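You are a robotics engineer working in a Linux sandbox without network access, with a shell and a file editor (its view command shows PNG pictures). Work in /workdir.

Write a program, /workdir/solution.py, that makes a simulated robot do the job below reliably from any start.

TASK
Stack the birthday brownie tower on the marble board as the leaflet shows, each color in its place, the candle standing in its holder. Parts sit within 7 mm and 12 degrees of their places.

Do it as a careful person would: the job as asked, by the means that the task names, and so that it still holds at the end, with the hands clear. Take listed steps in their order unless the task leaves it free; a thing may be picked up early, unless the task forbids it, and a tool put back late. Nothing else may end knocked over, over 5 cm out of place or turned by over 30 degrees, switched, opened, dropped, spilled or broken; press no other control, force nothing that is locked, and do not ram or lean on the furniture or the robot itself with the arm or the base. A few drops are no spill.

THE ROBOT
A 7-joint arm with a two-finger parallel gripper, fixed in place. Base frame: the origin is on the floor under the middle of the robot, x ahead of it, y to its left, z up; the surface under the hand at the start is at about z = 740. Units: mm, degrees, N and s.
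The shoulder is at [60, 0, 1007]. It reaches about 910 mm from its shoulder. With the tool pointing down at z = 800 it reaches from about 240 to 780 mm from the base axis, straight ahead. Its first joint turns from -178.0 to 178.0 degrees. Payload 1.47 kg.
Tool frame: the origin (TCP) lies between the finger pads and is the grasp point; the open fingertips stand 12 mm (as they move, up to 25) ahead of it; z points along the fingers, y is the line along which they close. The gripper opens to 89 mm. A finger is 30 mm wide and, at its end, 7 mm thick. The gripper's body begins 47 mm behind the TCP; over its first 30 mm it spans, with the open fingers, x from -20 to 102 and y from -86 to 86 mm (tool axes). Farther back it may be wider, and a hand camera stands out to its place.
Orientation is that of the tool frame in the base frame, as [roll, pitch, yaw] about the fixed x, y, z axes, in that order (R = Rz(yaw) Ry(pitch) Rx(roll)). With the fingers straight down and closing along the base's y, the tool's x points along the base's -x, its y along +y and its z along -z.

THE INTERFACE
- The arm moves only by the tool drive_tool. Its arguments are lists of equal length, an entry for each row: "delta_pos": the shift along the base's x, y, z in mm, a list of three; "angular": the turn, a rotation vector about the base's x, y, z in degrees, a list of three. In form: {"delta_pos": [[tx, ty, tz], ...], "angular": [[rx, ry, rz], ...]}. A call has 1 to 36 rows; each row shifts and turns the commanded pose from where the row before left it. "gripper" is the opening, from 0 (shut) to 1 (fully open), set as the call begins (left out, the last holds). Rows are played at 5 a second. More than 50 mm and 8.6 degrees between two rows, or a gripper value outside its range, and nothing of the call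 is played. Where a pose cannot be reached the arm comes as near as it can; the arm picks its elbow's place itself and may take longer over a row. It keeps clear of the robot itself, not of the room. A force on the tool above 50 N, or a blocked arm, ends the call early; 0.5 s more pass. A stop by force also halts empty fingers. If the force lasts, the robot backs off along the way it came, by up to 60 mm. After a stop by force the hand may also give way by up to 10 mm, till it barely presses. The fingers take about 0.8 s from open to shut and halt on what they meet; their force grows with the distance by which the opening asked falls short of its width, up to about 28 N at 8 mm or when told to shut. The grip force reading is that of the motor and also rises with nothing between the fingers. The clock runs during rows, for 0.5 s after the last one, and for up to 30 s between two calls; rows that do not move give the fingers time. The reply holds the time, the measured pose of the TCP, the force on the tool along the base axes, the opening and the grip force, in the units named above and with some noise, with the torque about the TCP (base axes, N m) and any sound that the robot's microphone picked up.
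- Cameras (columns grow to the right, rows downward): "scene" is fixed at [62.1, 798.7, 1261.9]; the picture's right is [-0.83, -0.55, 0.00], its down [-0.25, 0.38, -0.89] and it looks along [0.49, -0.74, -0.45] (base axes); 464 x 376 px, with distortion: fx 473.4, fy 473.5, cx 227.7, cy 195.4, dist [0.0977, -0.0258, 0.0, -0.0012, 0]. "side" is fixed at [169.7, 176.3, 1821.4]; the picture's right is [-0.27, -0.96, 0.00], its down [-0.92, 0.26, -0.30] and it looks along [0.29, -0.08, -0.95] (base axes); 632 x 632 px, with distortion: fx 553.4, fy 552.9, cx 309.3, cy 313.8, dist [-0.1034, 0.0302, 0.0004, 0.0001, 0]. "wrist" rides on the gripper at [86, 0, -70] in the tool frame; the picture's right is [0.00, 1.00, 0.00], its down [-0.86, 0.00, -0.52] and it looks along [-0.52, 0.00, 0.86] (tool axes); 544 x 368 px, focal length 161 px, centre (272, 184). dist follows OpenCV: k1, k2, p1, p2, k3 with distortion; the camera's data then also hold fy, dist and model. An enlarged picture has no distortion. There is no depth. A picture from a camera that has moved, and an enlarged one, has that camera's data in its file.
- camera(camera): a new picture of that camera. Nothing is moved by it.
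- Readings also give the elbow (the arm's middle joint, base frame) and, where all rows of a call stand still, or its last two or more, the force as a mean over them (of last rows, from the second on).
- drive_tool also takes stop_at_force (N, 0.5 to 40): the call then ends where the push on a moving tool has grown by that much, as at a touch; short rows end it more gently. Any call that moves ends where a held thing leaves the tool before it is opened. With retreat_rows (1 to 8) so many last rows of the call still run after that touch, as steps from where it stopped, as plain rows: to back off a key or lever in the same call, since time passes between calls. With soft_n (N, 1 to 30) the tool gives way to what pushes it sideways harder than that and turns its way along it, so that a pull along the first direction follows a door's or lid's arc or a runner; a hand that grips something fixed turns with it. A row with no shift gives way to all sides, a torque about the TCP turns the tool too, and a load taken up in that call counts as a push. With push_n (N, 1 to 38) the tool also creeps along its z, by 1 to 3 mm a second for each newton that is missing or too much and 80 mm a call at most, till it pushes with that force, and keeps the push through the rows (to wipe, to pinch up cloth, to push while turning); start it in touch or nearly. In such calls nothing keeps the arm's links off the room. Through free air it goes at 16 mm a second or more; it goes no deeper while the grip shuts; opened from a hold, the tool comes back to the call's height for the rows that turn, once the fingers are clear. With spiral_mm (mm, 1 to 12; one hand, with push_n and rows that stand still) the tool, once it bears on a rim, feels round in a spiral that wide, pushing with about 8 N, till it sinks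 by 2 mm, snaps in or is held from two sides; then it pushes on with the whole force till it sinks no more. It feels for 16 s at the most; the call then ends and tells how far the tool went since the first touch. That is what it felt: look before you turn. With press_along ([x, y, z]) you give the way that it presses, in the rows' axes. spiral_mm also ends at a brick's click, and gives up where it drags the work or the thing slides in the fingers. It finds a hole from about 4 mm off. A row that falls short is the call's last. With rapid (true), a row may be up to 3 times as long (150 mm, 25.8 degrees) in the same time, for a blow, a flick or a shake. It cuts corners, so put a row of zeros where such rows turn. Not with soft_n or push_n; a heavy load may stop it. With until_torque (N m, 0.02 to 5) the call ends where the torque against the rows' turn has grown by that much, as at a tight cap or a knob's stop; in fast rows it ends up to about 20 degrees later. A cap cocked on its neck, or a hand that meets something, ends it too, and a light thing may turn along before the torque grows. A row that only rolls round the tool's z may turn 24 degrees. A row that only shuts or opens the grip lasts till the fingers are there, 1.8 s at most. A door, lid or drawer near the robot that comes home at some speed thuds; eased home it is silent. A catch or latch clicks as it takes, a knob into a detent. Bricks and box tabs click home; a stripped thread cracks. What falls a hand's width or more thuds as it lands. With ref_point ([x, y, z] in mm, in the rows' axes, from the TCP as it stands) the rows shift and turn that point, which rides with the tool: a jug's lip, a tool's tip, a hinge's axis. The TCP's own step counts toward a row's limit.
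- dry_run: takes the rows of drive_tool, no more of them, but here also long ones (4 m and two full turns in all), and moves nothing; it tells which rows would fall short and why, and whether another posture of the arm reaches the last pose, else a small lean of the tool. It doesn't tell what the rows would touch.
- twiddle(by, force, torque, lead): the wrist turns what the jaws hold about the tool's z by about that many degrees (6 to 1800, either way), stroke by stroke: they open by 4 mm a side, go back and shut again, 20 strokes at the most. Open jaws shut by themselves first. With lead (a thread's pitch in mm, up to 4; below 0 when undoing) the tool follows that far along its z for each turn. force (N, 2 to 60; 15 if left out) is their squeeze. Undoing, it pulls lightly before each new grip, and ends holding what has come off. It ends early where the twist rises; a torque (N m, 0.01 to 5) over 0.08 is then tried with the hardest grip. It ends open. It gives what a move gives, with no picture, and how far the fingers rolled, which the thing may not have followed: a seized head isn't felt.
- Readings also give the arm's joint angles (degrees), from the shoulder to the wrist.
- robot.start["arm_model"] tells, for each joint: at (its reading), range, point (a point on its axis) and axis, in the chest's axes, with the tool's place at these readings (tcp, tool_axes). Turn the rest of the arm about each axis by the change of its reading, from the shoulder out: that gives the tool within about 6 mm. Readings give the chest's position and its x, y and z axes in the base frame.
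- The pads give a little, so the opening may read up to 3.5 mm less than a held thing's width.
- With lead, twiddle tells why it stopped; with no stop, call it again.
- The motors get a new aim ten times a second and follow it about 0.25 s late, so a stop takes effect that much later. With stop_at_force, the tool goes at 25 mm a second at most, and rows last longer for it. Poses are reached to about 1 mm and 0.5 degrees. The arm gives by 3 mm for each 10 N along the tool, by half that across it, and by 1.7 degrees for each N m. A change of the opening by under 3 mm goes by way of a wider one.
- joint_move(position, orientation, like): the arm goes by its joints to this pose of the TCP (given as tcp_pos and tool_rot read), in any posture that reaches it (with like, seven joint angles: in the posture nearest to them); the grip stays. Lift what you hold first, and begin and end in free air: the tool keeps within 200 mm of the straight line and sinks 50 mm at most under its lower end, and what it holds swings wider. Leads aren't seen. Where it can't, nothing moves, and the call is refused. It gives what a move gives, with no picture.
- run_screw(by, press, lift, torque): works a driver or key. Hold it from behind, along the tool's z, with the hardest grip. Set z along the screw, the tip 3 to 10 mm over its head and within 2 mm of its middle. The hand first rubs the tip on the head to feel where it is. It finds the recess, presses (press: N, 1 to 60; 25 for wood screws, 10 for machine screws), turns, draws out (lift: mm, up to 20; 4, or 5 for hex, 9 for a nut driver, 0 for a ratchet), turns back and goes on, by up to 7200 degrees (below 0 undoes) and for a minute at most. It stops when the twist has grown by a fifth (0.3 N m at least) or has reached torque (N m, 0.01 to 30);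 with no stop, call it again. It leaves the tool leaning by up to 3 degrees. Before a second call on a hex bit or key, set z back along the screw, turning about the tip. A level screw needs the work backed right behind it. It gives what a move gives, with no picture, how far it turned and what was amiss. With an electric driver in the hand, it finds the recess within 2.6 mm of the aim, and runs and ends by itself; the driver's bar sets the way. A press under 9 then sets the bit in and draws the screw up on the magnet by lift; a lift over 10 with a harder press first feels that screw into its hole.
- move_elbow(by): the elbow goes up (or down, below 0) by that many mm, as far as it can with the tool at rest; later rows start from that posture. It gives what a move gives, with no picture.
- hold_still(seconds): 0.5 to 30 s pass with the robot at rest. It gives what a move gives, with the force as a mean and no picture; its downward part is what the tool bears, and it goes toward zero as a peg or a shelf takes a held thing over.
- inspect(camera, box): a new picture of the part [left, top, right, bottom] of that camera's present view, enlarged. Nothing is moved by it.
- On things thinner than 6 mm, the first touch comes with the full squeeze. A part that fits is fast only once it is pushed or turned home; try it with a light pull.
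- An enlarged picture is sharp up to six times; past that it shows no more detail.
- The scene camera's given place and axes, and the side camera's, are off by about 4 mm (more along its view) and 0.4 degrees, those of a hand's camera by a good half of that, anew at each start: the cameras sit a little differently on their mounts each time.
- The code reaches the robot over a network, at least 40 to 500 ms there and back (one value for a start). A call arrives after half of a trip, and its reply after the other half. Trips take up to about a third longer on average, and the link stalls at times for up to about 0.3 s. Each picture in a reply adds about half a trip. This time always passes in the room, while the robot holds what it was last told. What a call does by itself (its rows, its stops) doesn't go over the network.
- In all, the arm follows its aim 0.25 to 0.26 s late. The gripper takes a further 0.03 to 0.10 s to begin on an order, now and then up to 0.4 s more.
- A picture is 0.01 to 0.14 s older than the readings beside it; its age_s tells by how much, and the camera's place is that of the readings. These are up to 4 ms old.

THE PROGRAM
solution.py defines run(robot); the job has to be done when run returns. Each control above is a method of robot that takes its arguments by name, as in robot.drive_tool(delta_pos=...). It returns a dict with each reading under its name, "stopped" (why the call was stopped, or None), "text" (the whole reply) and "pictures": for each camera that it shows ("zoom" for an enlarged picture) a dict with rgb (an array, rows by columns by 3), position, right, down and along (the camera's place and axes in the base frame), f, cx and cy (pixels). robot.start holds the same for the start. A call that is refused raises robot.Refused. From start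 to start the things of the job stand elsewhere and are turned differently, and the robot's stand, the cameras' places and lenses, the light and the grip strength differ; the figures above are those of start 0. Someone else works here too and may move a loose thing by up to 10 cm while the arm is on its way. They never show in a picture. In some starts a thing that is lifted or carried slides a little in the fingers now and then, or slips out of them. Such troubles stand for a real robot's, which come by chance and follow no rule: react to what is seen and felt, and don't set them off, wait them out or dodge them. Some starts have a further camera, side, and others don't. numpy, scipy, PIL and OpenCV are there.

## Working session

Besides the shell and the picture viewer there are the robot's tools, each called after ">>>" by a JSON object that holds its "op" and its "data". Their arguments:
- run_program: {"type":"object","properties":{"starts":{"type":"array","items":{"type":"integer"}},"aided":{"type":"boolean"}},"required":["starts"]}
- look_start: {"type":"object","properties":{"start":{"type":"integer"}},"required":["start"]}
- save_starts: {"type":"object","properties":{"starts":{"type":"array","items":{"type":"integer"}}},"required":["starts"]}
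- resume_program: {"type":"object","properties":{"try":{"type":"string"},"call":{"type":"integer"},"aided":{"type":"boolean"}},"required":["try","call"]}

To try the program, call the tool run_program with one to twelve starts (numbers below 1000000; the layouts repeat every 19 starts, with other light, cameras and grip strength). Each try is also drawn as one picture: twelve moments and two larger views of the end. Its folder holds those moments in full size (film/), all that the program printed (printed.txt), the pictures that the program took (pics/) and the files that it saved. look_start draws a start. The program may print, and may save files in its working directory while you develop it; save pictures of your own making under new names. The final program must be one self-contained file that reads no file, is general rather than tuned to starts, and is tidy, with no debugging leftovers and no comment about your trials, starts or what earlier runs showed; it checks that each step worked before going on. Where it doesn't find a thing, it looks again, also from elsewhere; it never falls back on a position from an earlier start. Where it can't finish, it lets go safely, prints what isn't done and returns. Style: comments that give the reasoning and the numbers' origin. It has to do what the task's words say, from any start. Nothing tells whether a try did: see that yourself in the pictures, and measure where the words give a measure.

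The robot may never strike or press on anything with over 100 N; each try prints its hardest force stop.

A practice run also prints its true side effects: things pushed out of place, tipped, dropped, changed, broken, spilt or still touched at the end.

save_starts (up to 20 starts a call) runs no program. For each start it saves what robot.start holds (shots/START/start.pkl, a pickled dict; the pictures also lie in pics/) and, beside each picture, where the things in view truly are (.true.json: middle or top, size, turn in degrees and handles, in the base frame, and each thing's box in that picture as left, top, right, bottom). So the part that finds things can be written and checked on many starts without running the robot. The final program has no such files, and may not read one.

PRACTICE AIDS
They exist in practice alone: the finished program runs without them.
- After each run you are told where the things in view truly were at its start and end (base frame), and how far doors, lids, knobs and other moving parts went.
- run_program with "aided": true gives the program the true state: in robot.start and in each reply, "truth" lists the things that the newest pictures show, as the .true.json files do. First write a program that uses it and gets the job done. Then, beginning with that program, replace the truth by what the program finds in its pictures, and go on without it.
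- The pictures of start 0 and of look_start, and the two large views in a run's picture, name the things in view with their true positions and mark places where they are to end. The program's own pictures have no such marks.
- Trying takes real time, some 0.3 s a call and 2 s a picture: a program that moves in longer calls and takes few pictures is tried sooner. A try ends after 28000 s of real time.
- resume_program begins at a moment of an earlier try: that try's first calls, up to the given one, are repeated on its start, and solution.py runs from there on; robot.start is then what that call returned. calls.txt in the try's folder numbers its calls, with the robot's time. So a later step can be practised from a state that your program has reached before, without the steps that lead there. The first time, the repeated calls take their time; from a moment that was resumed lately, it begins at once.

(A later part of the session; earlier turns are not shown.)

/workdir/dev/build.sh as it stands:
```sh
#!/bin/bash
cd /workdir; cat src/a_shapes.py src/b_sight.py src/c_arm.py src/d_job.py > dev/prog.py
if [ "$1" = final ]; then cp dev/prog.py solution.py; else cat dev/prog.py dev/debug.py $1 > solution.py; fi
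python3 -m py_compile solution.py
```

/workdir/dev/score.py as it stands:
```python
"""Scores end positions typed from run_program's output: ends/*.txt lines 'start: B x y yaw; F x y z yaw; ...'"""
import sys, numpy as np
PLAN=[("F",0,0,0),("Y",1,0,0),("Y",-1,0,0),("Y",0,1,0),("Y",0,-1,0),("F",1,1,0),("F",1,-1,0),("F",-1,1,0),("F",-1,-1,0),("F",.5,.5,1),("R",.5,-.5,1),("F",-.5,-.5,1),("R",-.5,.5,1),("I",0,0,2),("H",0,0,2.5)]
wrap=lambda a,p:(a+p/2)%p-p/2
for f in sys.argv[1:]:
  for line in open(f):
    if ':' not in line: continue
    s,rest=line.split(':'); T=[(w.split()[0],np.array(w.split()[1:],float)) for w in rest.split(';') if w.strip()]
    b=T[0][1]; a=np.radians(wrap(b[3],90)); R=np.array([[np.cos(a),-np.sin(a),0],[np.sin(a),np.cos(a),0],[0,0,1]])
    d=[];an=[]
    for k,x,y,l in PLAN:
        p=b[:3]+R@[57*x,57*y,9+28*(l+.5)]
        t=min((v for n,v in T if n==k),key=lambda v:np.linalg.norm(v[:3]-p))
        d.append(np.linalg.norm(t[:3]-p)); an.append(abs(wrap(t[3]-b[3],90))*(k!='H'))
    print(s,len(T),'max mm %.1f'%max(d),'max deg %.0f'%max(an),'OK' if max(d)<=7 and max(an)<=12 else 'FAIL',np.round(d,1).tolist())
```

```bash
cd /workdir && grep -n "SHIFTED\|out of place\|no longer" runs/047_start205/trace.txt | head; n=$(grep -n "SHIFTED 7" runs/047_start205/trace.txt | cut -d: -f1); sed -n "$n,$((n+130))p" runs/047_start205/trace.txt | cut -c1-170 | grep -v "^ *drive\|^ *dry" | head -110
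```

```text
91:[37 t=80] SHIFTED 1
95:[40 t=83] !! fill the board is no longer where it was
251:[149 t=251] SHIFTED 7
276:[168 t=278] !! fill the board is no longer where it was
305:[184 t=307] !! check_tower a blondie square of the tower is out of place
423:[275 t=450] SHIFTED 12
434:[278 t=454] !! fill the board is no longer where it was
615:[361 t=596] SHIFTED 16
645:[379 t=622] !! fill the board is no longer where it was
[149 t=251] SHIFTED 7
[149 t=251] park
[150 t=251]    j drive_tool [499, 209, 812] [180, 0, 1] [17, 16, 9, 124, -4, 39, 28]
[152 t=255]    fit measure_load fudge [498.5, 208.6, 786.5] yaw -179.4 lean 0.4 m 0.99 s 0.87 d [-1.5, -0.0, -1.6] err [-2.5, -0.4, -2.5] -0.4 tilt 0
[153 t=257] line_up [500.0, 210.0, 781.79] 0 1.0
[154 t=259]   -> [499.9, 209.7, 806.4] [499.7, 212.09, 806.72, 0.35, 0.2] w 41.7 load [0.79, 0.0, 23.97] 0.2
[154 t=259] lower 28.0
[154 t=259]    j drive_tool [500, 210, 777] [180, 0, 1] [18, 21, 8, 125, -5, 34, 29]
[155 t=262]   -> [499.7, 210.0, 777.2] [499.7, 212.09, 777.2, 0.35, 0.2] w 41.7 load [0.79, 0.0, 23.97] 0.2
[155 t=262] let_go 47.0
[158 t=265]    fit refit fudge [500.9, 210.5, 753.8] yaw 0.2 lean 0.0 m 0.98 s 0.98 d [0.4, 0.5, 0.0] err [-0.1, 0.5, -0.2] -0.8 tilt 0
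[158 t=265] fill 6
[158 t=265] fetch
[161 t=268]    fit refit fudge [500.2, 210.5, 752.9] yaw 0.2 lean 0.0 m 0.99 s 0.97 d [-0.7, -0.0, -0.9] err [-0.8, 0.5, -1.1] -0.8 tilt 0
[163 t=270]    j drive_tool [500, 209, 777] [180, 0, 1] [18, 21, 8, 125, -5, 34, 28]
[165 t=274]   -> [500.4, 208.8, 777.3] [500.21, 210.46, 776.88, 0.18, 0.0] w 42.0 load [-0.26, 0.0, 24.42] 0.2
[166 t=274]    j drive_tool [694, -101, 837] [-180, 0, -10] [-8, 41, -2, 80, 2, 59, 0]
[168 t=278]    fit measure_load fudge [692.6, -100.8, 811.7] yaw 170.4 lean 0.6 m 0.99 s 0.88 d [-1.3, 0.2, -1.3] err [-2.4, 0.2, -2.3] 0.4 tilt 0
[168 t=278]    fit refit fudge [648.8, -54.3, 772.2] yaw -20.3 lean 0.0 m 0.47 s 0.01 d [1.9, -24.9, 0.0] err [-46.2, 46.7, -41.8] -10.3 tilt 0
[168 t=278]    fit refit blondie [674.4, 18.9, 772.2] yaw -4.9 lean 0.0 m 0.91 s 0.15 d [-27.5, 57.8, 0.0] err [1.4, -1.1, 0.2] -4.9 tilt 0
[168 t=278]    fit refit blondie [591.5, -15.8, 772.2] yaw -14.6 lean 0.0 m 0.00 s 0.00 d [1.8, 4.3, 0.0] err [-27.5, 21.2, 0.2] -14.6 tilt 0
[168 t=278]    fit refit blondie [670.9, 24.6, 772.2] yaw 86.8 lean 0.0 m 0.83 s 1.06 d [14.1, 0.2, 0.0] err [-2.1, 4.6, 0.2] -3.2 tilt 0
[168 t=278]    fit refit blondie [643.1, -87.4, 772.2] yaw 82.7 lean 0.0 m 0.00 s 0.00 d [4.8, -0.7, 0.0] err [24.1, -50.4, 0.2] -7.3 tilt 0
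[168 t=278]    fit refit fudge [675.5, 76.5, 772.2] yaw -44.3 lean 0.0 m 0.79 s 0.67 d [-38.6, 56.3, 0.0] err [0.5, -4.5, 0.2] 44.7 tilt 0
[168 t=278]    fit board_stays board [621.0, -23.1, 749.2] yaw 1.3 lean 0.0 m 0.63 s 0.38 d [-26.4, 6.0, 0.0] err [3.0, -43.1, 0.2] 0.3 tilt 0
[168 t=278] !! fill the board is no longer where it was
[168 t=278] withdraw
[170 t=281] go_home
[170 t=281]    j drive_tool [430, 0, 1020] [180, 0, 0] [-2, -21, 2, 129, 1, 72, -1]
[171 t=284]    j joint_move [430, 0, 1020] [180, 0, 0] [-2, -21, 2, 129, 1, 72, -1]
[172 t=285] survey
[172 t=285]    j drive_tool [431, -216, 988] [180, -31, -60] [-32, -25, 7, 147, -26, 35, 53]
[174 t=289]    j drive_tool [521, -261, 990] [-180, -31, 0] [4, -6, -37, 128, 25, 32, -52]
[176 t=292]    j drive_tool [522, 0, 989] [-180, -31, 0] [1, -20, -1, 146, 0, 23, 0]
[178 t=295]    j drive_tool [521, 260, 990] [-180, -31, 0] [-3, -6, 36, 129, -25, 32, 51]
[180 t=298]    j drive_tool [430, 216, 990] [-180, -31, 60] [32, -25, -7, 147, 26, 34, -54]
[182 t=302]    fit board_stays board [632.2, -13.9, 749.2] yaw -26.9 lean 0.0 m 0.49 s 0.77 d [-15.2, 15.1, 0.0] err [14.2, -33.9, 0.2] -27.9 tilt 0
[182 t=302] follow_board
[182 t=302]    fit follow_board board [617.3, 20.7, 749.2] yaw 0.6 lean 0.0 m 0.54 s 0.95 d [-0.7, 2.7, 0.0] err [-0.7, 0.7, 0.2] -0.4 tilt 0
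[182 t=302]    fit board_stays board [617.1, 20.9, 749.2] yaw 0.6 lean 0.0 m 0.84 s 0.63 d [-0.2, 0.3, 0.0] err [-0.9, 0.9, 0.2] -0.4 tilt 0
[182 t=302]    fit find_leaflet leaflet [947.5, 106.2, 828.8] yaw -2.0 lean 30.0 m 0.87 s 0.12 d [26.6, 6.2, 0.0] 
[182 t=302]    fit refit fudge [547.4, -265.5, 758.2] yaw 2.5 lean 0.0 m 0.88 s 0.90 d [-0.5, 0.1, 0.0] err [-1.6, -0.5, 0.2] -0.5 tilt 0
[182 t=302]    fit refit fudge [479.6, -347.8, 758.2] yaw 4.8 lean 0.0 m 0.90 s 0.89 d [-2.7, -2.1, 0.0] err [-1.4, -1.8, 0.2] -2.2 tilt 0
[182 t=302]    fit refit fudge [620.4, 337.8, 758.2] yaw 17.0 lean 0.0 m 0.84 s 0.92 d [1.3, 0.6, 0.0] err [0.4, -0.2, 0.2] 3.0 tilt 0
[182 t=302]    fit refit fudge [696.6, 351.8, 758.2] yaw 13.5 lean 0.0 m 0.88 s 0.91 d [2.1, 0.1, 0.0] err [2.6, 0.8, 0.2] 1.5 tilt 0
[182 t=302]    fit refit red [464.4, -199.5, 758.2] yaw 3.3 lean 0.0 m 0.89 s 0.93 d [-0.7, 0.4, 0.0] err [-0.6, 1.5, 0.2] -3.7 tilt 0
[182 t=302]    fit refit red [488.9, -418.6, 758.2] yaw 5.9 lean 0.0 m 0.91 s 0.94 d [1.5, -0.4, 0.0] err [-1.1, 0.4, 0.2] -1.1 tilt 0
[182 t=302]    fit refit stand [701.4, -245.4, 751.2] yaw 90.7 lean 0.0 m 0.78 s 0.80 d [-0.4, -2.5, 0.0] 
[182 t=302]    fit refit iced [644.4, 193.3, 758.2] yaw 9.2 lean 0.0 m 0.78 s 0.92 d [-0.9, -0.1, 0.0] err [-1.6, -0.7, 0.2] -0.8 tilt 0
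[182 t=302] check_tower
[182 t=302]    j drive_tool [543, 20, 962] [-180, -5, 0] [5, -1, -2, 120, 0, 56, 2]
[184 t=307]    fit refit fudge [617.0, 20.8, 772.2] yaw 0.1 lean 0.0 m 0.98 s 0.97 d [0.0, 0.5, 0.0] err [-0.0, -0.2, 0.2] 0.1 tilt 0
[184 t=307]    fit refit blondie [672.3, 19.4, 772.2] yaw 0.2 lean 0.0 m 0.97 s 0.99 d [-0.5, -1.4, 0.0] err [-0.7, -0.6, 0.2] 0.2 tilt 0
[184 t=307]    fit refit blondie [566.5, 60.6, 772.2] yaw 32.4 lean 0.0 m 0.99 s 0.42 d [7.6, 41.5, 0.0] err [0.5, -0.4, 0.2] -0.6 tilt 0
[184 t=307] !! check_tower a blondie square of the tower is out of place
[184 t=307] withdraw
[186 t=310] go_home
[187 t=312]    j joint_move [430, 0, 1020] [180, 0, 0] [0, -21, 0, 129, 0, 72, 0]
[188 t=313] survey
[188 t=313]    j drive_tool [431, -217, 989] [-180, -31, -60] [-32, -25, 7, 147, -26, 34, 53]
[190 t=317]    j drive_tool [522, -260, 990] [180, -31, 0] [4, -6, -37, 128, 24, 32, -51]
[192 t=320]    j drive_tool [521, -1, 988] [-180, -31, 0] [1, -20, -1, 147, 0, 23, 0]
[194 t=323]    j drive_tool [520, 260, 989] [-180, -31, 0] [-3, -6, 36, 129, -25, 32, 52]
[196 t=326]    j drive_tool [431, 216, 989] [-180, -31, 60] [32, -25, -7, 147, 26, 34, -54]
[198 t=330]    fit board_stays board [617.5, 20.6, 749.2] yaw 0.5 lean 0.0 m 0.84 s 0.63 d [0.2, -0.0, 0.0] err [-0.5, 0.6, 0.2] -0.5 tilt 0
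[198 t=330]    fit find_leaflet leaflet [948.4, 106.2, 828.8] yaw -2.1 lean 30.0 m 0.87 s 0.12 d [27.5, 6.2, 0.0] 
[198 t=330]    fit refit fudge [547.7, -265.4, 758.2] yaw 2.9 lean 0.0 m 0.88 s 0.90 d [-0.3, 0.2, 0.0] err [-1.3, -0.4, 0.2] -0.1 tilt 0
[198 t=330]    fit refit fudge [479.7, -347.9, 758.2] yaw 5.9 lean 0.0 m 0.90 s 0.89 d [-2.5, -2.2, 0.0] err [-1.3, -1.9, 0.2] -1.1 tilt 0
[198 t=330]    fit refit fudge [620.4, 337.8, 758.2] yaw 17.0 lean 0.0 m 0.84 s 0.92 d [1.3, 0.6, 0.0] err [0.4, -0.2, 0.2] 3.0 tilt 0
[198 t=330]    fit refit fudge [696.4, 351.3, 758.2] yaw 15.3 lean 0.0 m 0.88 s 0.90 d [2.0, -0.4, 0.0] err [2.4, 0.3, 0.2] 3.3 tilt 0
[198 t=330]    fit refit red [464.5, -199.8, 758.2] yaw 2.2 lean 0.0 m 0.90 s 0.93 d [-0.6, 0.1, 0.0] err [-0.5, 1.2, 0.2] -4.8 tilt 0
[198 t=330]    fit refit red [488.8, -418.7, 758.2] yaw 6.5 lean 0.0 m 0.91 s 0.94 d [1.4, -0.5, 0.0] err [-1.2, 0.3, 0.2] -0.5 tilt 0
[198 t=330]    fit refit stand [702.4, -246.0, 751.2] yaw 90.5 lean 0.0 m 0.78 s 0.80 d [0.6, -3.1, 0.0] 
[198 t=330]    fit refit iced [644.7, 193.5, 758.2] yaw 9.5 lean 0.0 m 0.77 s 0.92 d [-0.5, 0.1, 0.0] err [-1.3, -0.5, 0.2] -0.5 tilt 0
[198 t=330]    fit search blondie [566.4, 60.8, 772.2] yaw 33.0 lean 0.0 m 0.95 s 1.03 d [-0.6, -0.2, 0.0] err [0.4, -0.2, 0.2] -0.0 tilt 0
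[198 t=330] examine blondie
[199 t=330]    j drive_tool [573, 43, 879] [-180, 15, -69] [-4, 18, 4, 109, 15, 60, 60]
[202 t=337]    j drive_tool [556, 60, 880] [180, 0, 6] [-3, 11, 11, 118, -3, 51, 3]
[205 t=341]    j drive_tool [567, 79, 880] [180, 15, 81] [-1, 19, 17, 108, -22, 62, -54]
[207 t=345]    fit examine blondie [565.8, 60.8, 772.0] yaw 32.9 lean 1.2 m 0.98 s 1.04 d [-0.6, 0.1, -0.2] err [-0.2, -0.2, -0.0] -0.1 tilt 0
[207 t=345]    fit examine blondie [565.8, 60.8, 772.0] yaw 32.9 lean 0.0 m 0.98 s 1.00 d [-0.0, -0.0, 0.1] err [-0.2, -0.2, 0.0] -0.1 tilt 0
[207 t=345] check_tower
[207 t=345]    j drive_tool [543, 22, 962] [180, -5, 0] [-7, -1, 10, 120, 0, 56, 2]
[209 t=350]    fit refit fudge [617.1, 21.1, 772.2] yaw -0.1 lean 0.0 m 0.98 s 0.97 d [0.1, 0.3, 0.0] err [0.1, 0.1, 0.2] -0.1 tilt 0
[209 t=350]    fit refit blondie [672.4, 19.7, 772.2] yaw 0.8 lean 0.0 m 0.97 s 0.99 d [0.0, 0.3, 0.0] err [-0.6, -0.3, 0.2] 0.8 tilt 0
[209 t=350]    fit refit blondie [618.4, 74.6, 772.2] yaw 90.2 lean 0.0 m 0.96 s 0.99 d [1.3, -0.4, 0.0] err [0.4, -1.4, 0.2] 0.2 tilt 0
[209 t=350]    fit refit blondie [619.1, -37.6, 772.2] yaw 89.9 lean 0.0 m 0.97 s 0.98 d [0.3, 0.0, 0.0] err [0.1, -0.6, 0.2] -0.1 tilt 0
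[209 t=350]    fit refit fudge [675.5, 80.5, 772.2] yaw 0.8 lean 0.0 m 0.98 s 0.95 d [1.3, -0.6, 0.0] err [0.5, -0.5, 0.2] -0.2 tilt 0
[209 t=350] fill 2
[209 t=350] park
[210 t=350]    j drive_tool [499, 241, 814] [-180, 0, 0] [10, 19, 19, 121, -9, 41, 35]
[212 t=353]    fit measure_load fudge [496.6, 240.8, 788.2] yaw -179.6 lean 0.4 m 0.99 s 0.89 d [-1.8, -0.0, -1.1] err [-2.4, -0.2, -1.8] 0.4 tilt 0
[213 t=355] line_up [500.0, 240.0, 781.79] 0 1.0
[216 t=360]   -> [501.1, 240.2, 806.0] [502.01, 240.6, 806.58, 0.35, 0.2] w 42.0 load [-0.26, 0.0, 24.42] 0.2
[216 t=360] lower 28.0
[216 t=360]    j drive_tool [501, 240, 778] [-180, 0, 0] [9, 24, 20, 121, -13, 36, 38]
[217 t=363]   -> [500.9, 240.5, 777.6] [502.01, 240.6, 777.6, 0.35, 0.2] w 42.0 load [-0.26, 0.0, 24.42] 0.2
[217 t=363] let_go 47.0
[220 t=366]    fit refit fudge [500.6, 240.9, 753.8] yaw 0.2 lean 0.0 m 0.98 s 0.97 d [-0.1, 0.4, 0.0] err [-0.4, -0.1, -0.2] 0.2 tilt 0
[220 t=366] fill 2
[220 t=366] fetch
[221 t=366]    j drive_tool [558, 56, 829] [-180, 0, 33] [-13, 18, 20, 120, -8, 43, -20]
[223 t=370]    fit refit blondie [564.9, 60.3, 770.5] yaw 32.8 lean 0.0 m 0.98 s 0.95 d [-0.9, -0.5, -1.5] err [-1.1, -0.7, -1.5] -0.2 tilt 0
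[225 t=372]    j drive_tool [557, 56, 795] [-180, 0, 33] [-12, 21, 18, 121, -11, 38, -19]
[227 t=376]   -> [556.9, 55.7, 795.3] [558.18, 55.93, 794.51, 32.84, 0.0] w 42.1 load [9.12, 0.0, 24.83] 0.2
[228 t=376]    j drive_tool [549, 19, 837] [-180, 0, 1] [-12, 14, 14, 123, -5, 43, 5]
[230 t=379]    fit measure_load blondie [557.8, 19.4, 811.8] yaw -179.2 lean 0.1 m 0.99 s 0.91 d [-0.6, -0.0, -0.5] err [-2.2, -0.6, -2.2] 0.8 tilt 0
[230 t=379]    fit refit fudge [617.1, 21.1, 772.2] yaw 0.5 lean 0.0 m 0.98 s 0.96 d [0.1, 0.3, 0.0] err [0.1, 0.1, 0.2] 0.5 tilt 0
[230 t=379]    fit refit blondie [671.3, 18.9, 772.2] yaw 0.6 lean 0.0 m 0.92 s 0.04 d [-1.0, -0.6, 0.0] err [-1.7, -1.1, 0.2] 0.6 tilt 0
[230 t=379]    fit refit blondie [618.5, 74.4, 772.2] yaw 91.8 lean 0.0 m 0.97 s 0.99 d [0.2, -0.2, 0.0] err [0.5, -1.6, 0.2] 1.8 tilt 0
```

```bash
cd /workdir && dev/build.sh final && awk 'length>120{print FILENAME": "FNR}' solution.py; wc -l solution.py; python3 -m pyflakes solution.py 2>&1 | head; grep -n -i "debug\|trial\|truth\|open(\|pickle\|start [0-9]\|earlier run\|TODO" solution.py; rm -rf dev/src_good8; cp -r src dev/src_good8; cp solution.py dev/good8_final.py; md5sum solution.py; sed -n 236,251p runs/047_start205/trace.txt | cut -c1-150
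```

```text
1503 solution.py
python3.13: No module named pyflakes
e24a2c931d4b54db048a8997bd2aa9cb  solution.py
[137 t=232] line_up [674.1, 81.2, 805.19] 0 1.0
[138 t=234]   -> [673.9, 81.6, 830.6] [673.29, 83.3, 830.39, 0.29, -0.2] w 41.7 load [0.28, 0.0, 24.7] -0.2
[138 t=234] lower 33.0
[138 t=234]    j drive_tool [674, 81, 796] [180, 0, 1] [8, 40, 0, 88, 0, 52, 7]
[139 t=238]   -> [673.7, 81.0, 795.5] [673.29, 83.3, 795.5, 0.29, -0.2] w 41.7 load [0.28, 0.0, 24.7] -0.2
[139 t=238] let_go 47.0
[142 t=240]    fit refit fudge [674.6, 81.1, 772.2] yaw 0.0 lean 0.0 m 0.99 s 0.98 d [0.8, 0.1, 0.0] err [-0.4, 0.1, 0.2] -1.0 tilt 0
[142 t=240] fill 6
[142 t=240] fetch
[143 t=240]    j drive_tool [540, -194, 815] [-180, 0, 10] [-17, 21, -5, 117, 3, 42, -34]
[145 t=245]    fit refit fudge [540.0, -193.0, 757.6] yaw 9.3 lean 0.0 m 0.98 s 0.97 d [0.1, 0.1, -0.6] err [-1.0, 0.0, -0.4] 0.3 tilt 0
[145 t=245]    fit refit fudge [547.9, -265.7, 758.2] yaw 3.4 lean 0.0 m 0.98 s 0.86 d [-1.5, -0.0, 0.0] err [-1.1, -0.7, 0.2] 0.4 tilt 0
[145 t=245]    fit refit red [465.6, -200.3, 758.2] yaw 6.3 lean 0.0 m 0.96 s 0.97 d [0.4, -0.4, 0.0] err [0.6, 0.7, 0.2] -0.7 tilt 0
[147 t=247]    j drive_tool [539, -195, 781] [-180, 0, 10] [-18, 25, -5, 118, 3, 38, -34]
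[149 t=251]   -> [539.5, -195.2, 781.6] [540.01, -192.96, 781.63, 9.25, 0.0] w 41.7 load [0.79, 0.0, 23.97] 0.2
[149 t=251] SHIFTED 7
```

>>> {"op": "run_program", "data": {"starts": [212,213,214,215,216,217]}}

```text
start 212: the program ran to its end; ended at 643 s after 361 calls; force stops 0; side effects: none; picture: runs/048_start212/film.png
truly, at the start (base frame, mm): marble board middle [618.0, 16.0, 749.0], turned -88.0 degrees; fudge brownie middle [537.0, 274.0, 758.0], turned -73.0 degrees; blondie middle [578.0, -333.0, 758.0], turned -68.0 degrees; blondie middle [491.0, 412.0, 758.0], turned -70.0 degrees; blondie middle [480.0, -294.0, 758.0], turned -70.0 degrees; blondie middle [632.0, 228.0, 758.0], turned -75.0 degrees; fudge brownie middle [522.0, -198.0, 758.0], turned -65.0 degrees; fudge brownie middle [586.0, 367.0, 758.0], turned -70.0 degrees; fudge brownie middle [507.0, -362.0, 758.0], turned -68.0 degrees; fudge brownie middle [514.0, 343.0, 758.0], turned -68.0 degrees; red velvet square middle [535.0, -430.0, 758.0], turned -67.0 degrees; fudge brownie middle [609.0, 298.0, 758.0], turned -67.0 degrees; fudge brownie middle [550.0, -266.0, 758.0], turned -71.0 degrees; red velvet square middle [452.0, -227.0, 758.0], turned -67.0 degrees; iced square middle [560.0, 204.0, 758.0], turned -72.0 degrees; candle holder middle [834.0, -130.0, 762.0], turned -95.0 degrees
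truly, at the end (base frame, mm): marble board middle [618.0, 16.0, 749.0], turned -88.0 degrees; fudge brownie middle [672.0, 75.0, 772.0], turned -88.0 degrees; blondie middle [620.0, -42.0, 772.0], turned 2.0 degrees; blondie middle [558.0, 14.0, 772.0], turned -88.0 degrees; blondie middle [615.0, 71.0, 772.0], turned 2.0 degrees; blondie middle [674.0, 17.0, 772.0], turned -88.0 degrees; fudge brownie middle [563.0, -46.0, 772.0], turned -88.0 degrees; fudge brownie middle [560.0, 74.0, 772.0], turned -88.0 degrees; fudge brownie middle [591.0, -13.0, 800.0], turned -88.0 degrees; fudge brownie middle [678.0, -43.0, 772.0], turned -88.0 degrees; red velvet square middle [586.0, 42.0, 800.0], turned -88.0 degrees; fudge brownie middle [619.0, 16.0, 772.0], turned -88.0 degrees; fudge brownie middle [645.0, 45.0, 800.0], turned -88.0 degrees; red velvet square middle [647.0, -11.0, 800.0], turned 2.0 degrees; iced square middle [616.0, 17.0, 828.0], turned -88.0 degrees; candle holder middle [617.0, 17.0, 842.0], turned -65.0 degrees
The tower stands, with holder and candle.

start 213: the program ran to its end; ended at 530 s after 370 calls; force stops 0; side effects: none; picture: runs/048_start213/film.png
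truly, at the start (base frame, mm): marble board middle [607.0, 6.0, 749.0], turned -95.0 degrees; fudge brownie middle [524.0, 266.0, 758.0], turned -92.0 degrees; blondie middle [538.0, -351.0, 758.0], turned -84.0 degrees; blondie middle [525.0, 412.0, 758.0], turned -89.0 degrees; blondie middle [455.0, -285.0, 758.0], turned -87.0 degrees; blondie middle [600.0, 192.0, 758.0], turned -94.0 degrees; fudge brownie middle [524.0, -206.0, 758.0], turned -82.0 degrees; fudge brownie middle [600.0, 338.0, 758.0], turned -89.0 degrees; fudge brownie middle [462.0, -358.0, 758.0], turned -84.0 degrees; fudge brownie middle [524.0, 339.0, 758.0], turned -87.0 degrees; red velvet square middle [469.0, -431.0, 758.0], turned -84.0 degrees; fudge brownie middle [600.0, 265.0, 758.0], turned -86.0 degrees; fudge brownie middle [531.0, -278.0, 758.0], turned -87.0 degrees; red velvet square middle [448.0, -213.0, 758.0], turned -84.0 degrees; iced square middle [524.0, 193.0, 758.0], turned -90.0 degrees; candle holder middle [731.0, -206.0, 762.0], turned -95.0 degrees
truly, at the end (base frame, mm): marble board middle [607.0, 6.0, 749.0], turned -95.0 degrees; fudge brownie middle [659.0, -58.0, 772.0], turned -95.0 degrees; blondie middle [613.0, 61.0, 772.0], turned -5.0 degrees; blondie middle [603.0, -52.0, 772.0], turned -95.0 degrees; blondie middle [549.0, 13.0, 772.0], turned -95.0 degrees; blondie middle [663.0, 3.0, 772.0], turned -95.0 degrees; fudge brownie middle [609.0, 7.0, 772.0], turned -95.0 degrees; fudge brownie middle [542.0, -42.0, 772.0], turned -95.0 degrees; fudge brownie middle [576.0, -21.0, 800.0], turned -95.0 degrees; fudge brownie middle [638.0, 33.0, 800.0], turned -95.0 degrees; red velvet square middle [582.0, 39.0, 800.0], turned -5.0 degrees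; fudge brownie middle [671.0, 60.0, 772.0], turned -95.0 degrees; fudge brownie middle [554.0, 69.0, 772.0], turned -5.0 degrees; red velvet square middle [633.0, -26.0, 800.0], turned -5.0 degrees; iced square middle [609.0, 7.0, 828.0], turned -95.0 degrees; candle holder middle [609.0, 7.0, 842.0], turned -115.0 degrees
The tower stands, with holder and candle.

start 214: the program ran to its end; ended at 510 s after 365 calls; force stops 0; side effects: none; picture: runs/048_start214/film.png
truly, at the start (base frame, mm): marble board middle [573.0, 8.0, 749.0], turned -92.0 degrees; fudge brownie middle [556.0, 289.0, 758.0], turned -89.0 degrees; blondie middle [631.0, -353.0, 758.0], turned -79.0 degrees; blondie middle [551.0, 435.0, 758.0], turned -87.0 degrees; blondie middle [543.0, -296.0, 758.0], turned -81.0 degrees; blondie middle [634.0, 219.0, 758.0], turned -92.0 degrees; fudge brownie middle [603.0, -210.0, 758.0], turned -76.0 degrees; fudge brownie middle [629.0, 365.0, 758.0], turned -86.0 degrees; fudge brownie middle [556.0, -368.0, 758.0], turned -79.0 degrees; fudge brownie middle [553.0, 362.0, 758.0], turned -85.0 degrees; red velvet square middle [570.0, -440.0, 758.0], turned -79.0 degrees; fudge brownie middle [632.0, 292.0, 758.0], turned -83.0 degrees; fudge brownie middle [617.0, -282.0, 758.0], turned -82.0 degrees; red velvet square middle [529.0, -225.0, 758.0], turned -79.0 degrees; iced square middle [558.0, 216.0, 758.0], turned -88.0 degrees; candle holder middle [794.0, -147.0, 762.0], turned -113.0 degrees
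truly, at the end (base frame, mm): marble board middle [573.0, 8.0, 749.0], turned -92.0 degrees; fudge brownie middle [636.0, 64.0, 772.0], turned -92.0 degrees; blondie middle [576.0, 60.0, 772.0], turned -2.0 degrees; blondie middle [571.0, -52.0, 772.0], turned -92.0 degrees; blondie middle [515.0, 10.0, 772.0], turned -92.0 degrees; blondie middle [629.0, 5.0, 772.0], turned -93.0 degrees; fudge brownie middle [574.0, 8.0, 772.0], turned -92.0 degrees; fudge brownie middle [515.0, -50.0, 772.0], turned -92.0 degrees; fudge brownie middle [544.0, -20.0, 800.0], turned -92.0 degrees; fudge brownie middle [604.0, 33.0, 800.0], turned -92.0 degrees; red velvet square middle [547.0, 40.0, 800.0], turned -92.0 degrees; fudge brownie middle [629.0, -54.0, 772.0], turned -92.0 degrees; fudge brownie middle [520.0, 70.0, 772.0], turned -92.0 degrees; red velvet square middle [601.0, -22.0, 800.0], turned -2.0 degrees; iced square middle [573.0, 8.0, 828.0], turned -92.0 degrees; candle holder middle [574.0, 8.0, 842.0], turned -84.0 degrees
The tower stands, with holder and candle.

start 215: the program ran to its end; ended at 464 s after 331 calls; force stops 0; side effects: none; picture: runs/048_start215/film.png
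truly, at the start (base frame, mm): marble board middle [582.0, 0.0, 749.0], turned -100.0 degrees; fudge brownie middle [553.0, 292.0, 758.0], turned -69.0 degrees; blondie middle [592.0, -335.0, 758.0], turned -76.0 degrees; blondie middle [497.0, 426.0, 758.0], turned -66.0 degrees; blondie middle [501.0, -283.0, 758.0], turned -78.0 degrees; blondie middle [652.0, 254.0, 758.0], turned -71.0 degrees; fudge brownie middle [557.0, -193.0, 758.0], turned -73.0 degrees; fudge brownie middle [595.0, 389.0, 758.0], turned -65.0 degrees; fudge brownie middle [518.0, -353.0, 758.0], turned -76.0 degrees; fudge brownie middle [525.0, 359.0, 758.0], turned -64.0 degrees; red velvet square middle [536.0, -424.0, 758.0], turned -76.0 degrees; fudge brownie middle [624.0, 321.0, 758.0], turned -62.0 degrees; fudge brownie middle [575.0, -264.0, 758.0], turned -79.0 degrees; red velvet square middle [483.0, -212.0, 758.0], turned -75.0 degrees; iced square middle [582.0, 225.0, 758.0], turned -67.0 degrees; candle holder middle [707.0, -209.0, 762.0], turned -80.0 degrees
truly, at the end (base frame, mm): marble board middle [582.0, 0.0, 749.0], turned -100.0 degrees; fudge brownie middle [650.0, 49.0, 772.0], turned -100.0 degrees; blondie middle [592.0, 54.0, 772.0], turned -10.0 degrees; blondie middle [573.0, -57.0, 772.0], turned -10.0 degrees; blondie middle [525.0, 9.0, 772.0], turned -100.0 degrees; blondie middle [637.0, -9.0, 772.0], turned -100.0 degrees; fudge brownie middle [630.0, -69.0, 772.0], turned -100.0 degrees; fudge brownie middle [616.0, 23.0, 800.0], turned -99.0 degrees; fudge brownie middle [550.0, -24.0, 800.0], turned -99.0 degrees; fudge brownie middle [517.0, -51.0, 772.0], turned -100.0 degrees; red velvet square middle [561.0, 35.0, 800.0], turned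 -99.0 degrees; fudge brownie middle [583.0, -1.0, 772.0], turned -100.0 degrees; fudge brownie middle [537.0, 68.0, 772.0], turned -100.0 degrees; red velvet square middle [606.0, -31.0, 800.0], turned -10.0 degrees; iced square middle [582.0, -1.0, 828.0], turned -100.0 degrees; candle holder middle [583.0, -1.0, 842.0], turned -23.0 degrees
The tower stands, with holder and candle.

start 216: the program ran to its end; ended at 535 s after 369 calls; force stops 0; side effects: none; picture: runs/048_start216/film.png
truly, at the start (base frame, mm): marble board middle [607.0, -2.0, 749.0], turned -95.0 degrees; fudge brownie middle [528.0, 266.0, 758.0], turned -82.0 degrees; blondie middle [637.0, -365.0, 758.0], turned -75.0 degrees; blondie middle [506.0, 411.0, 758.0], turned -79.0 degrees; blondie middle [545.0, -314.0, 758.0], turned -78.0 degrees; blondie middle [614.0, 206.0, 758.0], turned -85.0 degrees; fudge brownie middle [601.0, -224.0, 758.0], turned -73.0 degrees; fudge brownie middle [592.0, 350.0, 758.0], turned -79.0 degrees; fudge brownie middle [564.0, -384.0, 758.0], turned -75.0 degrees; fudge brownie middle [517.0, 338.0, 758.0], turned -78.0 degrees; red velvet square middle [582.0, -455.0, 758.0], turned -75.0 degrees; fudge brownie middle [603.0, 278.0, 758.0], turned -76.0 degrees; fudge brownie middle [619.0, -295.0, 758.0], turned -78.0 degrees; red velvet square middle [527.0, -243.0, 758.0], turned -75.0 degrees; iced square middle [539.0, 194.0, 758.0], turned -81.0 degrees; candle holder middle [769.0, -113.0, 762.0], turned -99.0 degrees
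truly, at the end (base frame, mm): marble board middle [607.0, -2.0, 749.0], turned -95.0 degrees; fudge brownie middle [658.0, -68.0, 772.0], turned -95.0 degrees; blondie middle [602.0, -61.0, 772.0], turned -5.0 degrees; blondie middle [613.0, 52.0, 772.0], turned -5.0 degrees; blondie middle [550.0, 2.0, 772.0], turned -95.0 degrees; blondie middle [663.0, -6.0, 772.0], turned -95.0 degrees; fudge brownie middle [668.0, 52.0, 772.0], turned -95.0 degrees; fudge brownie middle [544.0, -58.0, 772.0], turned -96.0 degrees; fudge brownie middle [575.0, -27.0, 800.0], turned -95.0 degrees; fudge brownie middle [638.0, 23.0, 800.0], turned -95.0 degrees; red velvet square middle [578.0, 28.0, 800.0], turned -5.0 degrees; fudge brownie middle [608.0, -4.0, 772.0], turned -95.0 degrees; fudge brownie middle [555.0, 64.0, 772.0], turned -95.0 degrees; red velvet square middle [633.0, -34.0, 800.0], turned -5.0 degrees; iced square middle [607.0, -3.0, 828.0], turned -95.0 degrees; candle holder middle [607.0, -2.0, 842.0], turned -92.0 degrees
Looking again (Mishap): the iced is no longer where it was
The tower stands, with holder and candle.

start 217: the program ran to its end; ended at 541 s after 328 calls; force stops 0; side effects: none; picture: runs/048_start217/film.png
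truly, at the start (base frame, mm): marble board middle [642.0, 9.0, 749.0], turned -85.0 degrees; fudge brownie middle [550.0, 310.0, 758.0], turned -115.0 degrees; blondie middle [614.0, -349.0, 758.0], turned -91.0 degrees; blondie middle [609.0, 443.0, 758.0], turned -112.0 degrees; blondie middle [539.0, -275.0, 758.0], turned -93.0 degrees; blondie middle [591.0, 212.0, 758.0], turned -117.0 degrees; fudge brownie middle [616.0, -203.0, 758.0], turned -88.0 degrees; fudge brownie middle [649.0, 346.0, 758.0], turned -112.0 degrees; fudge brownie middle [538.0, -348.0, 758.0], turned -91.0 degrees; fudge brownie middle [579.0, 376.0, 758.0], turned -110.0 degrees; red velvet square middle [537.0, -421.0, 758.0], turned -90.0 degrees; fudge brownie middle [620.0, 279.0, 758.0], turned -109.0 degrees; fudge brownie middle [615.0, -276.0, 758.0], turned -94.0 degrees; red velvet square middle [540.0, -202.0, 758.0], turned -90.0 degrees; iced square middle [521.0, 243.0, 758.0], turned -114.0 degrees; candle holder middle [753.0, -164.0, 762.0], turned -120.0 degrees
truly, at the end (base frame, mm): marble board middle [642.0, 9.0, 749.0], turned -85.0 degrees; fudge brownie middle [585.0, -52.0, 772.0], turned -86.0 degrees; blondie middle [637.0, 67.0, 772.0], turned -175.0 degrees; blondie middle [647.0, -46.0, 772.0], turned -175.0 degrees; blondie middle [696.0, 13.0, 772.0], turned -86.0 degrees; blondie middle [583.0, 4.0, 772.0], turned -86.0 degrees; fudge brownie middle [641.0, 9.0, 772.0], turned -86.0 degrees; fudge brownie middle [669.0, 39.0, 800.0], turned -85.0 degrees; fudge brownie middle [581.0, 64.0, 772.0], turned -86.0 degrees; fudge brownie middle [616.0, -22.0, 800.0], turned -85.0 degrees; red velvet square middle [611.0, 38.0, 800.0], turned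 -85.0 degrees; fudge brownie middle [704.0, -46.0, 772.0], turned -86.0 degrees; fudge brownie middle [695.0, 73.0, 772.0], turned -85.0 degrees; red velvet square middle [673.0, -17.0, 800.0], turned -175.0 degrees; iced square middle [641.0, 9.0, 828.0], turned -85.0 degrees; candle holder middle [641.0, 9.0, 842.0], turned -150.0 degrees
The tower stands, with holder and candle.
```

```bash
cd /workdir && cat > ends/048.txt <<'EOF'
212: B 618 16 749 -88; F 672 75 772 -88; Y 620 -42 772 2; Y 558 14 772 -88; Y 615 71 772 2; Y 674 17 772 -88; F 563 -46 772 -88; F 560 74 772 -88; F 591 -13 800 -88; F 678 -43 772 -88; R 586 42 800 -88; F 619 16 772 -88; F 645 45 800 -88; R 647 -11 800 2; I 616 17 828 -88; H 617 17 842 -65
213: B 607 6 749 -95; F 659 -58 772 -95; Y 613 61 772 -5; Y 603 -52 772 -95; Y 549 13 772 -95; Y 663 3 772 -95; F 609 7 772 -95; F 542 -42 772 -95; F 576 -21 800 -95; F 638 33 800 -95; R 582 39 800 -5; F 671 60 772 -95; F 554 69 772 -5; R 633 -26 800 -5; I 609 7 828 -95; H 609 7 842 -115
214: B 573 8 749 -92; F 636 64 772 -92; Y 576 60 772 -2; Y 571 -52 772 -92; Y 515 10 772 -92; Y 629 5 772 -93; F 574 8 772 -92; F 515 -50 772 -92; F 544 -20 800 -92; F 604 33 800 -92; R 547 40 800 -92; F 629 -54 772 -92; F 520 70 772 -92; R 601 -22 800 -2; I 573 8 828 -92; H 574 8 842 -84
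215: B 582 0 749 -100; F 650 49 772 -100; Y 592 54 772 -10; Y 573 -57 772 -10; Y 525 9 772 -100; Y 637 -9 772 -100; F 630 -69 772 -100; F 616 23 800 -99; F 550 -24 800 -99; F 517 -51 772 -100; R 561 35 800 -99; F 583 -1 772 -100; F 537 68 772 -100; R 606 -31 800 -10; I 582 -1 828 -100; H 583 -1 842 -23
216: B 607 -2 749 -95; F 658 -68 772 -95; Y 602 -61 772 -5; Y 613 52 772 -5; Y 550 2 772 -95; Y 663 -6 772 -95; F 668 52 772 -95; F 544 -58 772 -96; F 575 -27 800 -95; F 638 23 800 -95; R 578 28 800 -5; F 608 -4 772 -95; F 555 64 772 -95; R 633 -34 800 -5; I 607 -3 828 -95; H 607 -2 842 -92
217: B 642 9 749 -85; F 585 -52 772 -86; Y 637 67 772 -175; Y 647 -46 772 -175; Y 696 13 772 -86; Y 583 4 772 -86; F 641 9 772 -86; F 669 39 800 -85; F 581 64 772 -86; F 616 -22 800 -85; R 611 38 800 -85; F 704 -46 772 -86; F 695 73 772 -85; R 673 -17 800 -175; I 641 9 828 -85; H 641 9 842 -150
EOF
python3 dev/score.py ends/048.txt; cat dev/endpics.py; python3 dev/endpics.py 048_start212 048_start213 048_start214 048_start215 048_start216 048_start217
```

```text
212 16 max mm 4.2 max deg 0 OK [1.0, 1.4, 3.0, 2.2, 1.0, 1.0, 4.2, 3.2, 3.0, 0.7, 0.7, 0.7, 2.9, 2.2, 1.4]
213 16 max mm 5.0 max deg 0 OK [2.2, 2.1, 2.4, 2.1, 1.6, 3.1, 2.3, 1.7, 5.0, 1.1, 1.1, 1.1, 2.3, 2.2, 2.2]
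214 16 max mm 5.1 max deg 1 OK [1.0, 1.4, 1.0, 5.1, 3.0, 4.2, 3.2, 3.6, 3.2, 2.9, 0.7, 0.7, 2.9, 0.0, 1.0]
215 16 max mm 4.9 max deg 1 OK [1.4, 1.4, 1.2, 2.1, 1.2, 3.4, 3.5, 2.3, 4.9, 1.0, 2.2, 1.3, 2.9, 1.0, 1.4]
216 16 max mm 4.4 max deg 1 OK [2.2, 1.2, 1.0, 3.0, 2.2, 2.3, 4.3, 4.3, 4.4, 0.9, 1.1, 1.4, 3.2, 1.0, 0.0]
217 16 max mm 5.2 max deg 1 OK [1.0, 2.9, 2.2, 1.2, 1.8, 2.5, 3.2, 3.3, 5.2, 1.4, 0.2, 0.2, 3.1, 1.0, 1.0]
import sys,glob,cv2,numpy as np
rows=[]
for r in sys.argv[1:]:
    P=sorted(glob.glob(f'runs/{r}/pics/*zoom*.png'))[-4:]
    ims=[cv2.resize(cv2.imread(p),(310,210),interpolation=cv2.INTER_AREA) for p in P]
    cv2.putText(ims[0],r,(4,16),0,0.55,(0,255,255),2)
    rows.append(np.hstack(ims))
cv2.imwrite('/tmp/m.png',np.vstack(rows))
```

View /tmp/m.png

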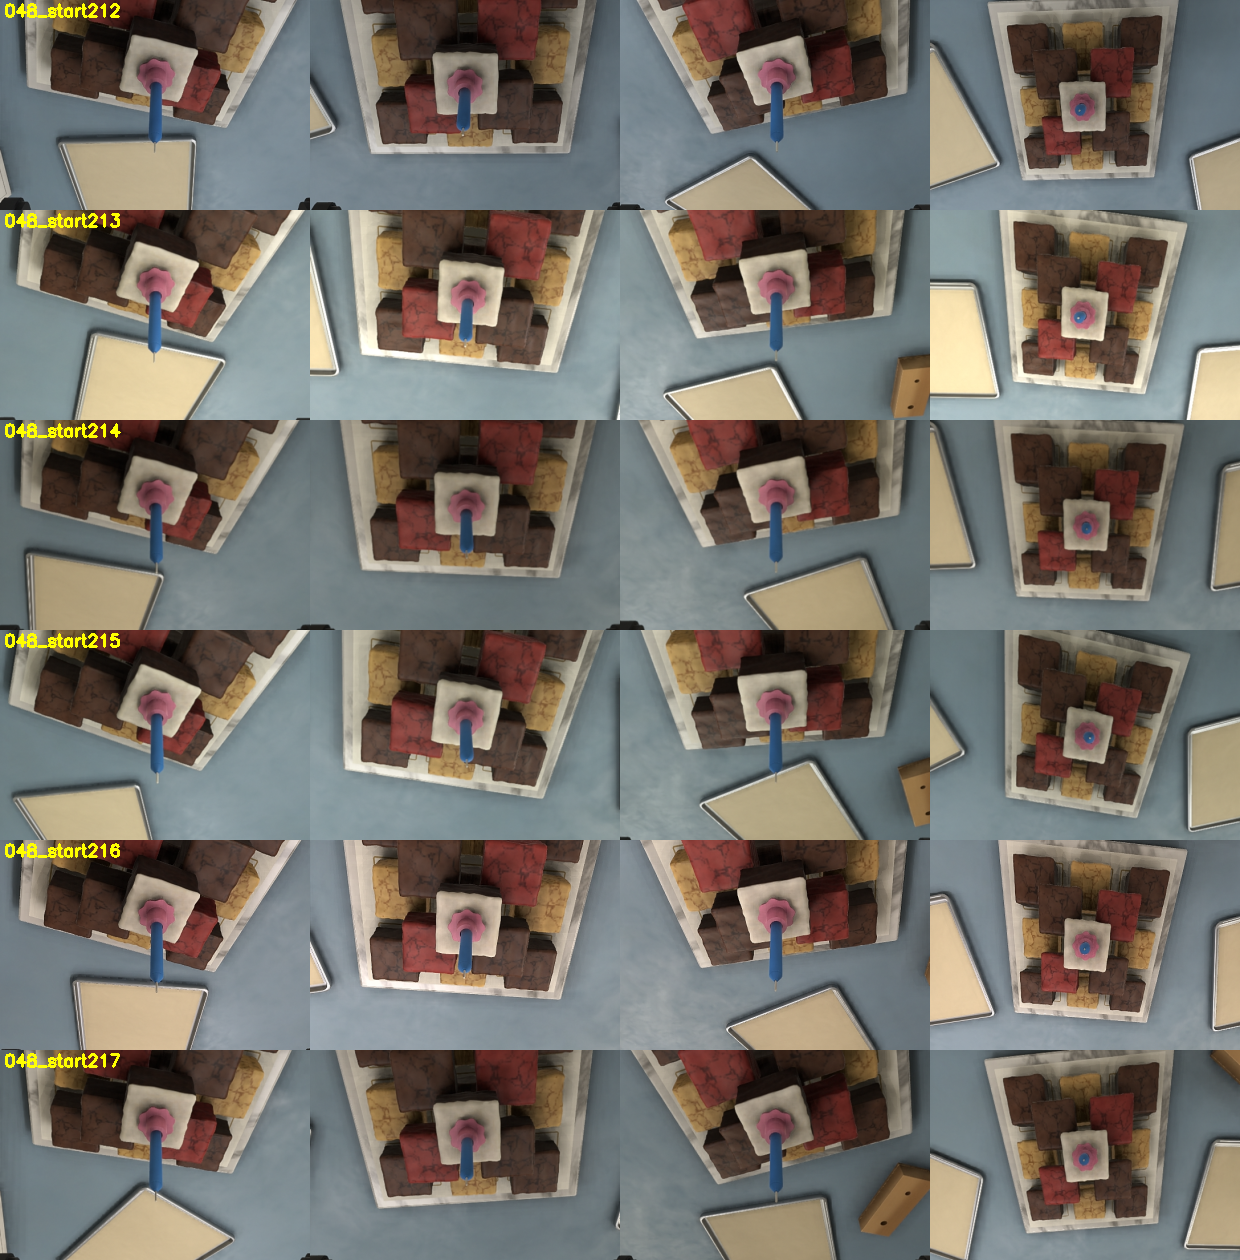

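View /workdir/runs/048_start216/film.png

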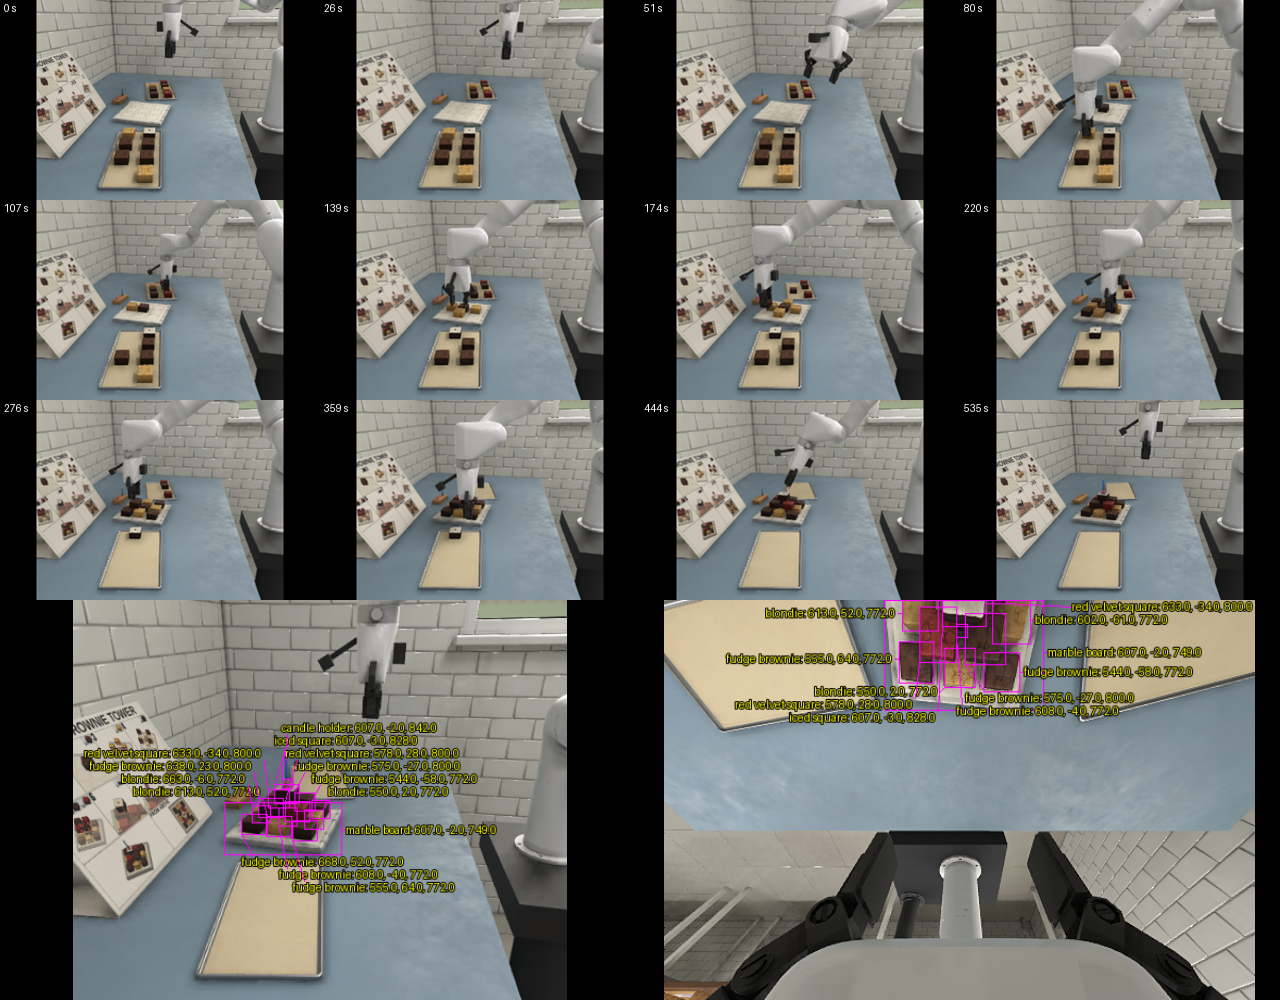

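```bash
cd /workdir && cat dev/at.py; awk 'NR>=1' runs/048_start216/calls.txt | sed -n 55,100p | cut -c1-160; ls runs/048_start216/film
```

```text
"""python3 dev/at.py RUN a b: pictures of the calls a..b of a try without recorder"""
import sys,glob,json,cv2,numpy as np
r=sys.argv[1];a,b=map(int,sys.argv[2:4]); cols=int(sys.argv[4]) if len(sys.argv)>4 else 4
calls=[l.split() for l in open(f'runs/{r}/calls.txt')]
ins=[(int(c[0]),float(c[1])) for c in calls if c[3] in('inspect','camera')]
P=sorted(glob.glob(f'runs/{r}/pics/*zoom.png'))
print(len(ins),len(P))
ims=[]
for (n,t),p in zip(ins,P):
    if a<=n<=b:
        j=json.load(open(p[:-3]+'json')); print(n,t,p.split('/')[-1],j['position'],np.round(j['along'],2).tolist(),np.round(j['right'],2).tolist(),j['f'])
        im=cv2.resize(cv2.imread(p),(1240//cols,838//cols),interpolation=cv2.INTER_AREA); cv2.putText(im,str(n),(4,16),0,0.55,(0,255,255),2); ims.append(im)
while len(ims)%cols: ims.append(ims[0]*0)
cv2.imwrite('/tmp/m.png',np.vstack([np.hstack(ims[i:i+cols]) for i in range(0,len(ims),cols)]))
55 89.7 s drive_tool
56 91.2 s drive_tool
57 94.3 s drive_tool
58 95.3 s drive_tool
59 96.9 s drive_tool
60 97.0 s inspect
61 97.3 s dry_run
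62 100.6 s drive_tool
63 100.7 s inspect
64 101.0 s dry_run
65 102.2 s drive_tool
66 104.8 s drive_tool
67 106.5 s drive_tool
68 106.7 s dry_run
69 110.0 s drive_tool
70 110.1 s inspect
71 111.8 s drive_tool
72 114.8 s drive_tool
73 115.8 s drive_tool
74 117.5 s drive_tool
75 117.7 s inspect
76 117.9 s dry_run
77 121.6 s drive_tool
78 121.7 s inspect
79 121.9 s dry_run
80 123.2 s drive_tool
81 125.8 s drive_tool
82 127.5 s drive_tool
83 127.7 s dry_run
84 131.2 s drive_tool
85 131.3 s inspect
86 133.0 s drive_tool
87 136.0 s drive_tool
88 137.0 s drive_tool
89 138.6 s drive_tool
90 138.8 s inspect
91 139.0 s dry_run
92 142.7 s drive_tool
93 142.8 s inspect
94 143.0 s dry_run
95 144.2 s drive_tool
96 146.9 s drive_tool
97 148.6 s drive_tool
98 148.8 s dry_run
99 152.0 s drive_tool
100 152.1 s inspect
00_0s.png
01_26s.png
02_51s.png
03_80s.png
04_107s.png
05_139s.png
06_174s.png
07_220s.png
08_276s.png
09_359s.png
10_444s.png
11_535s.png
```

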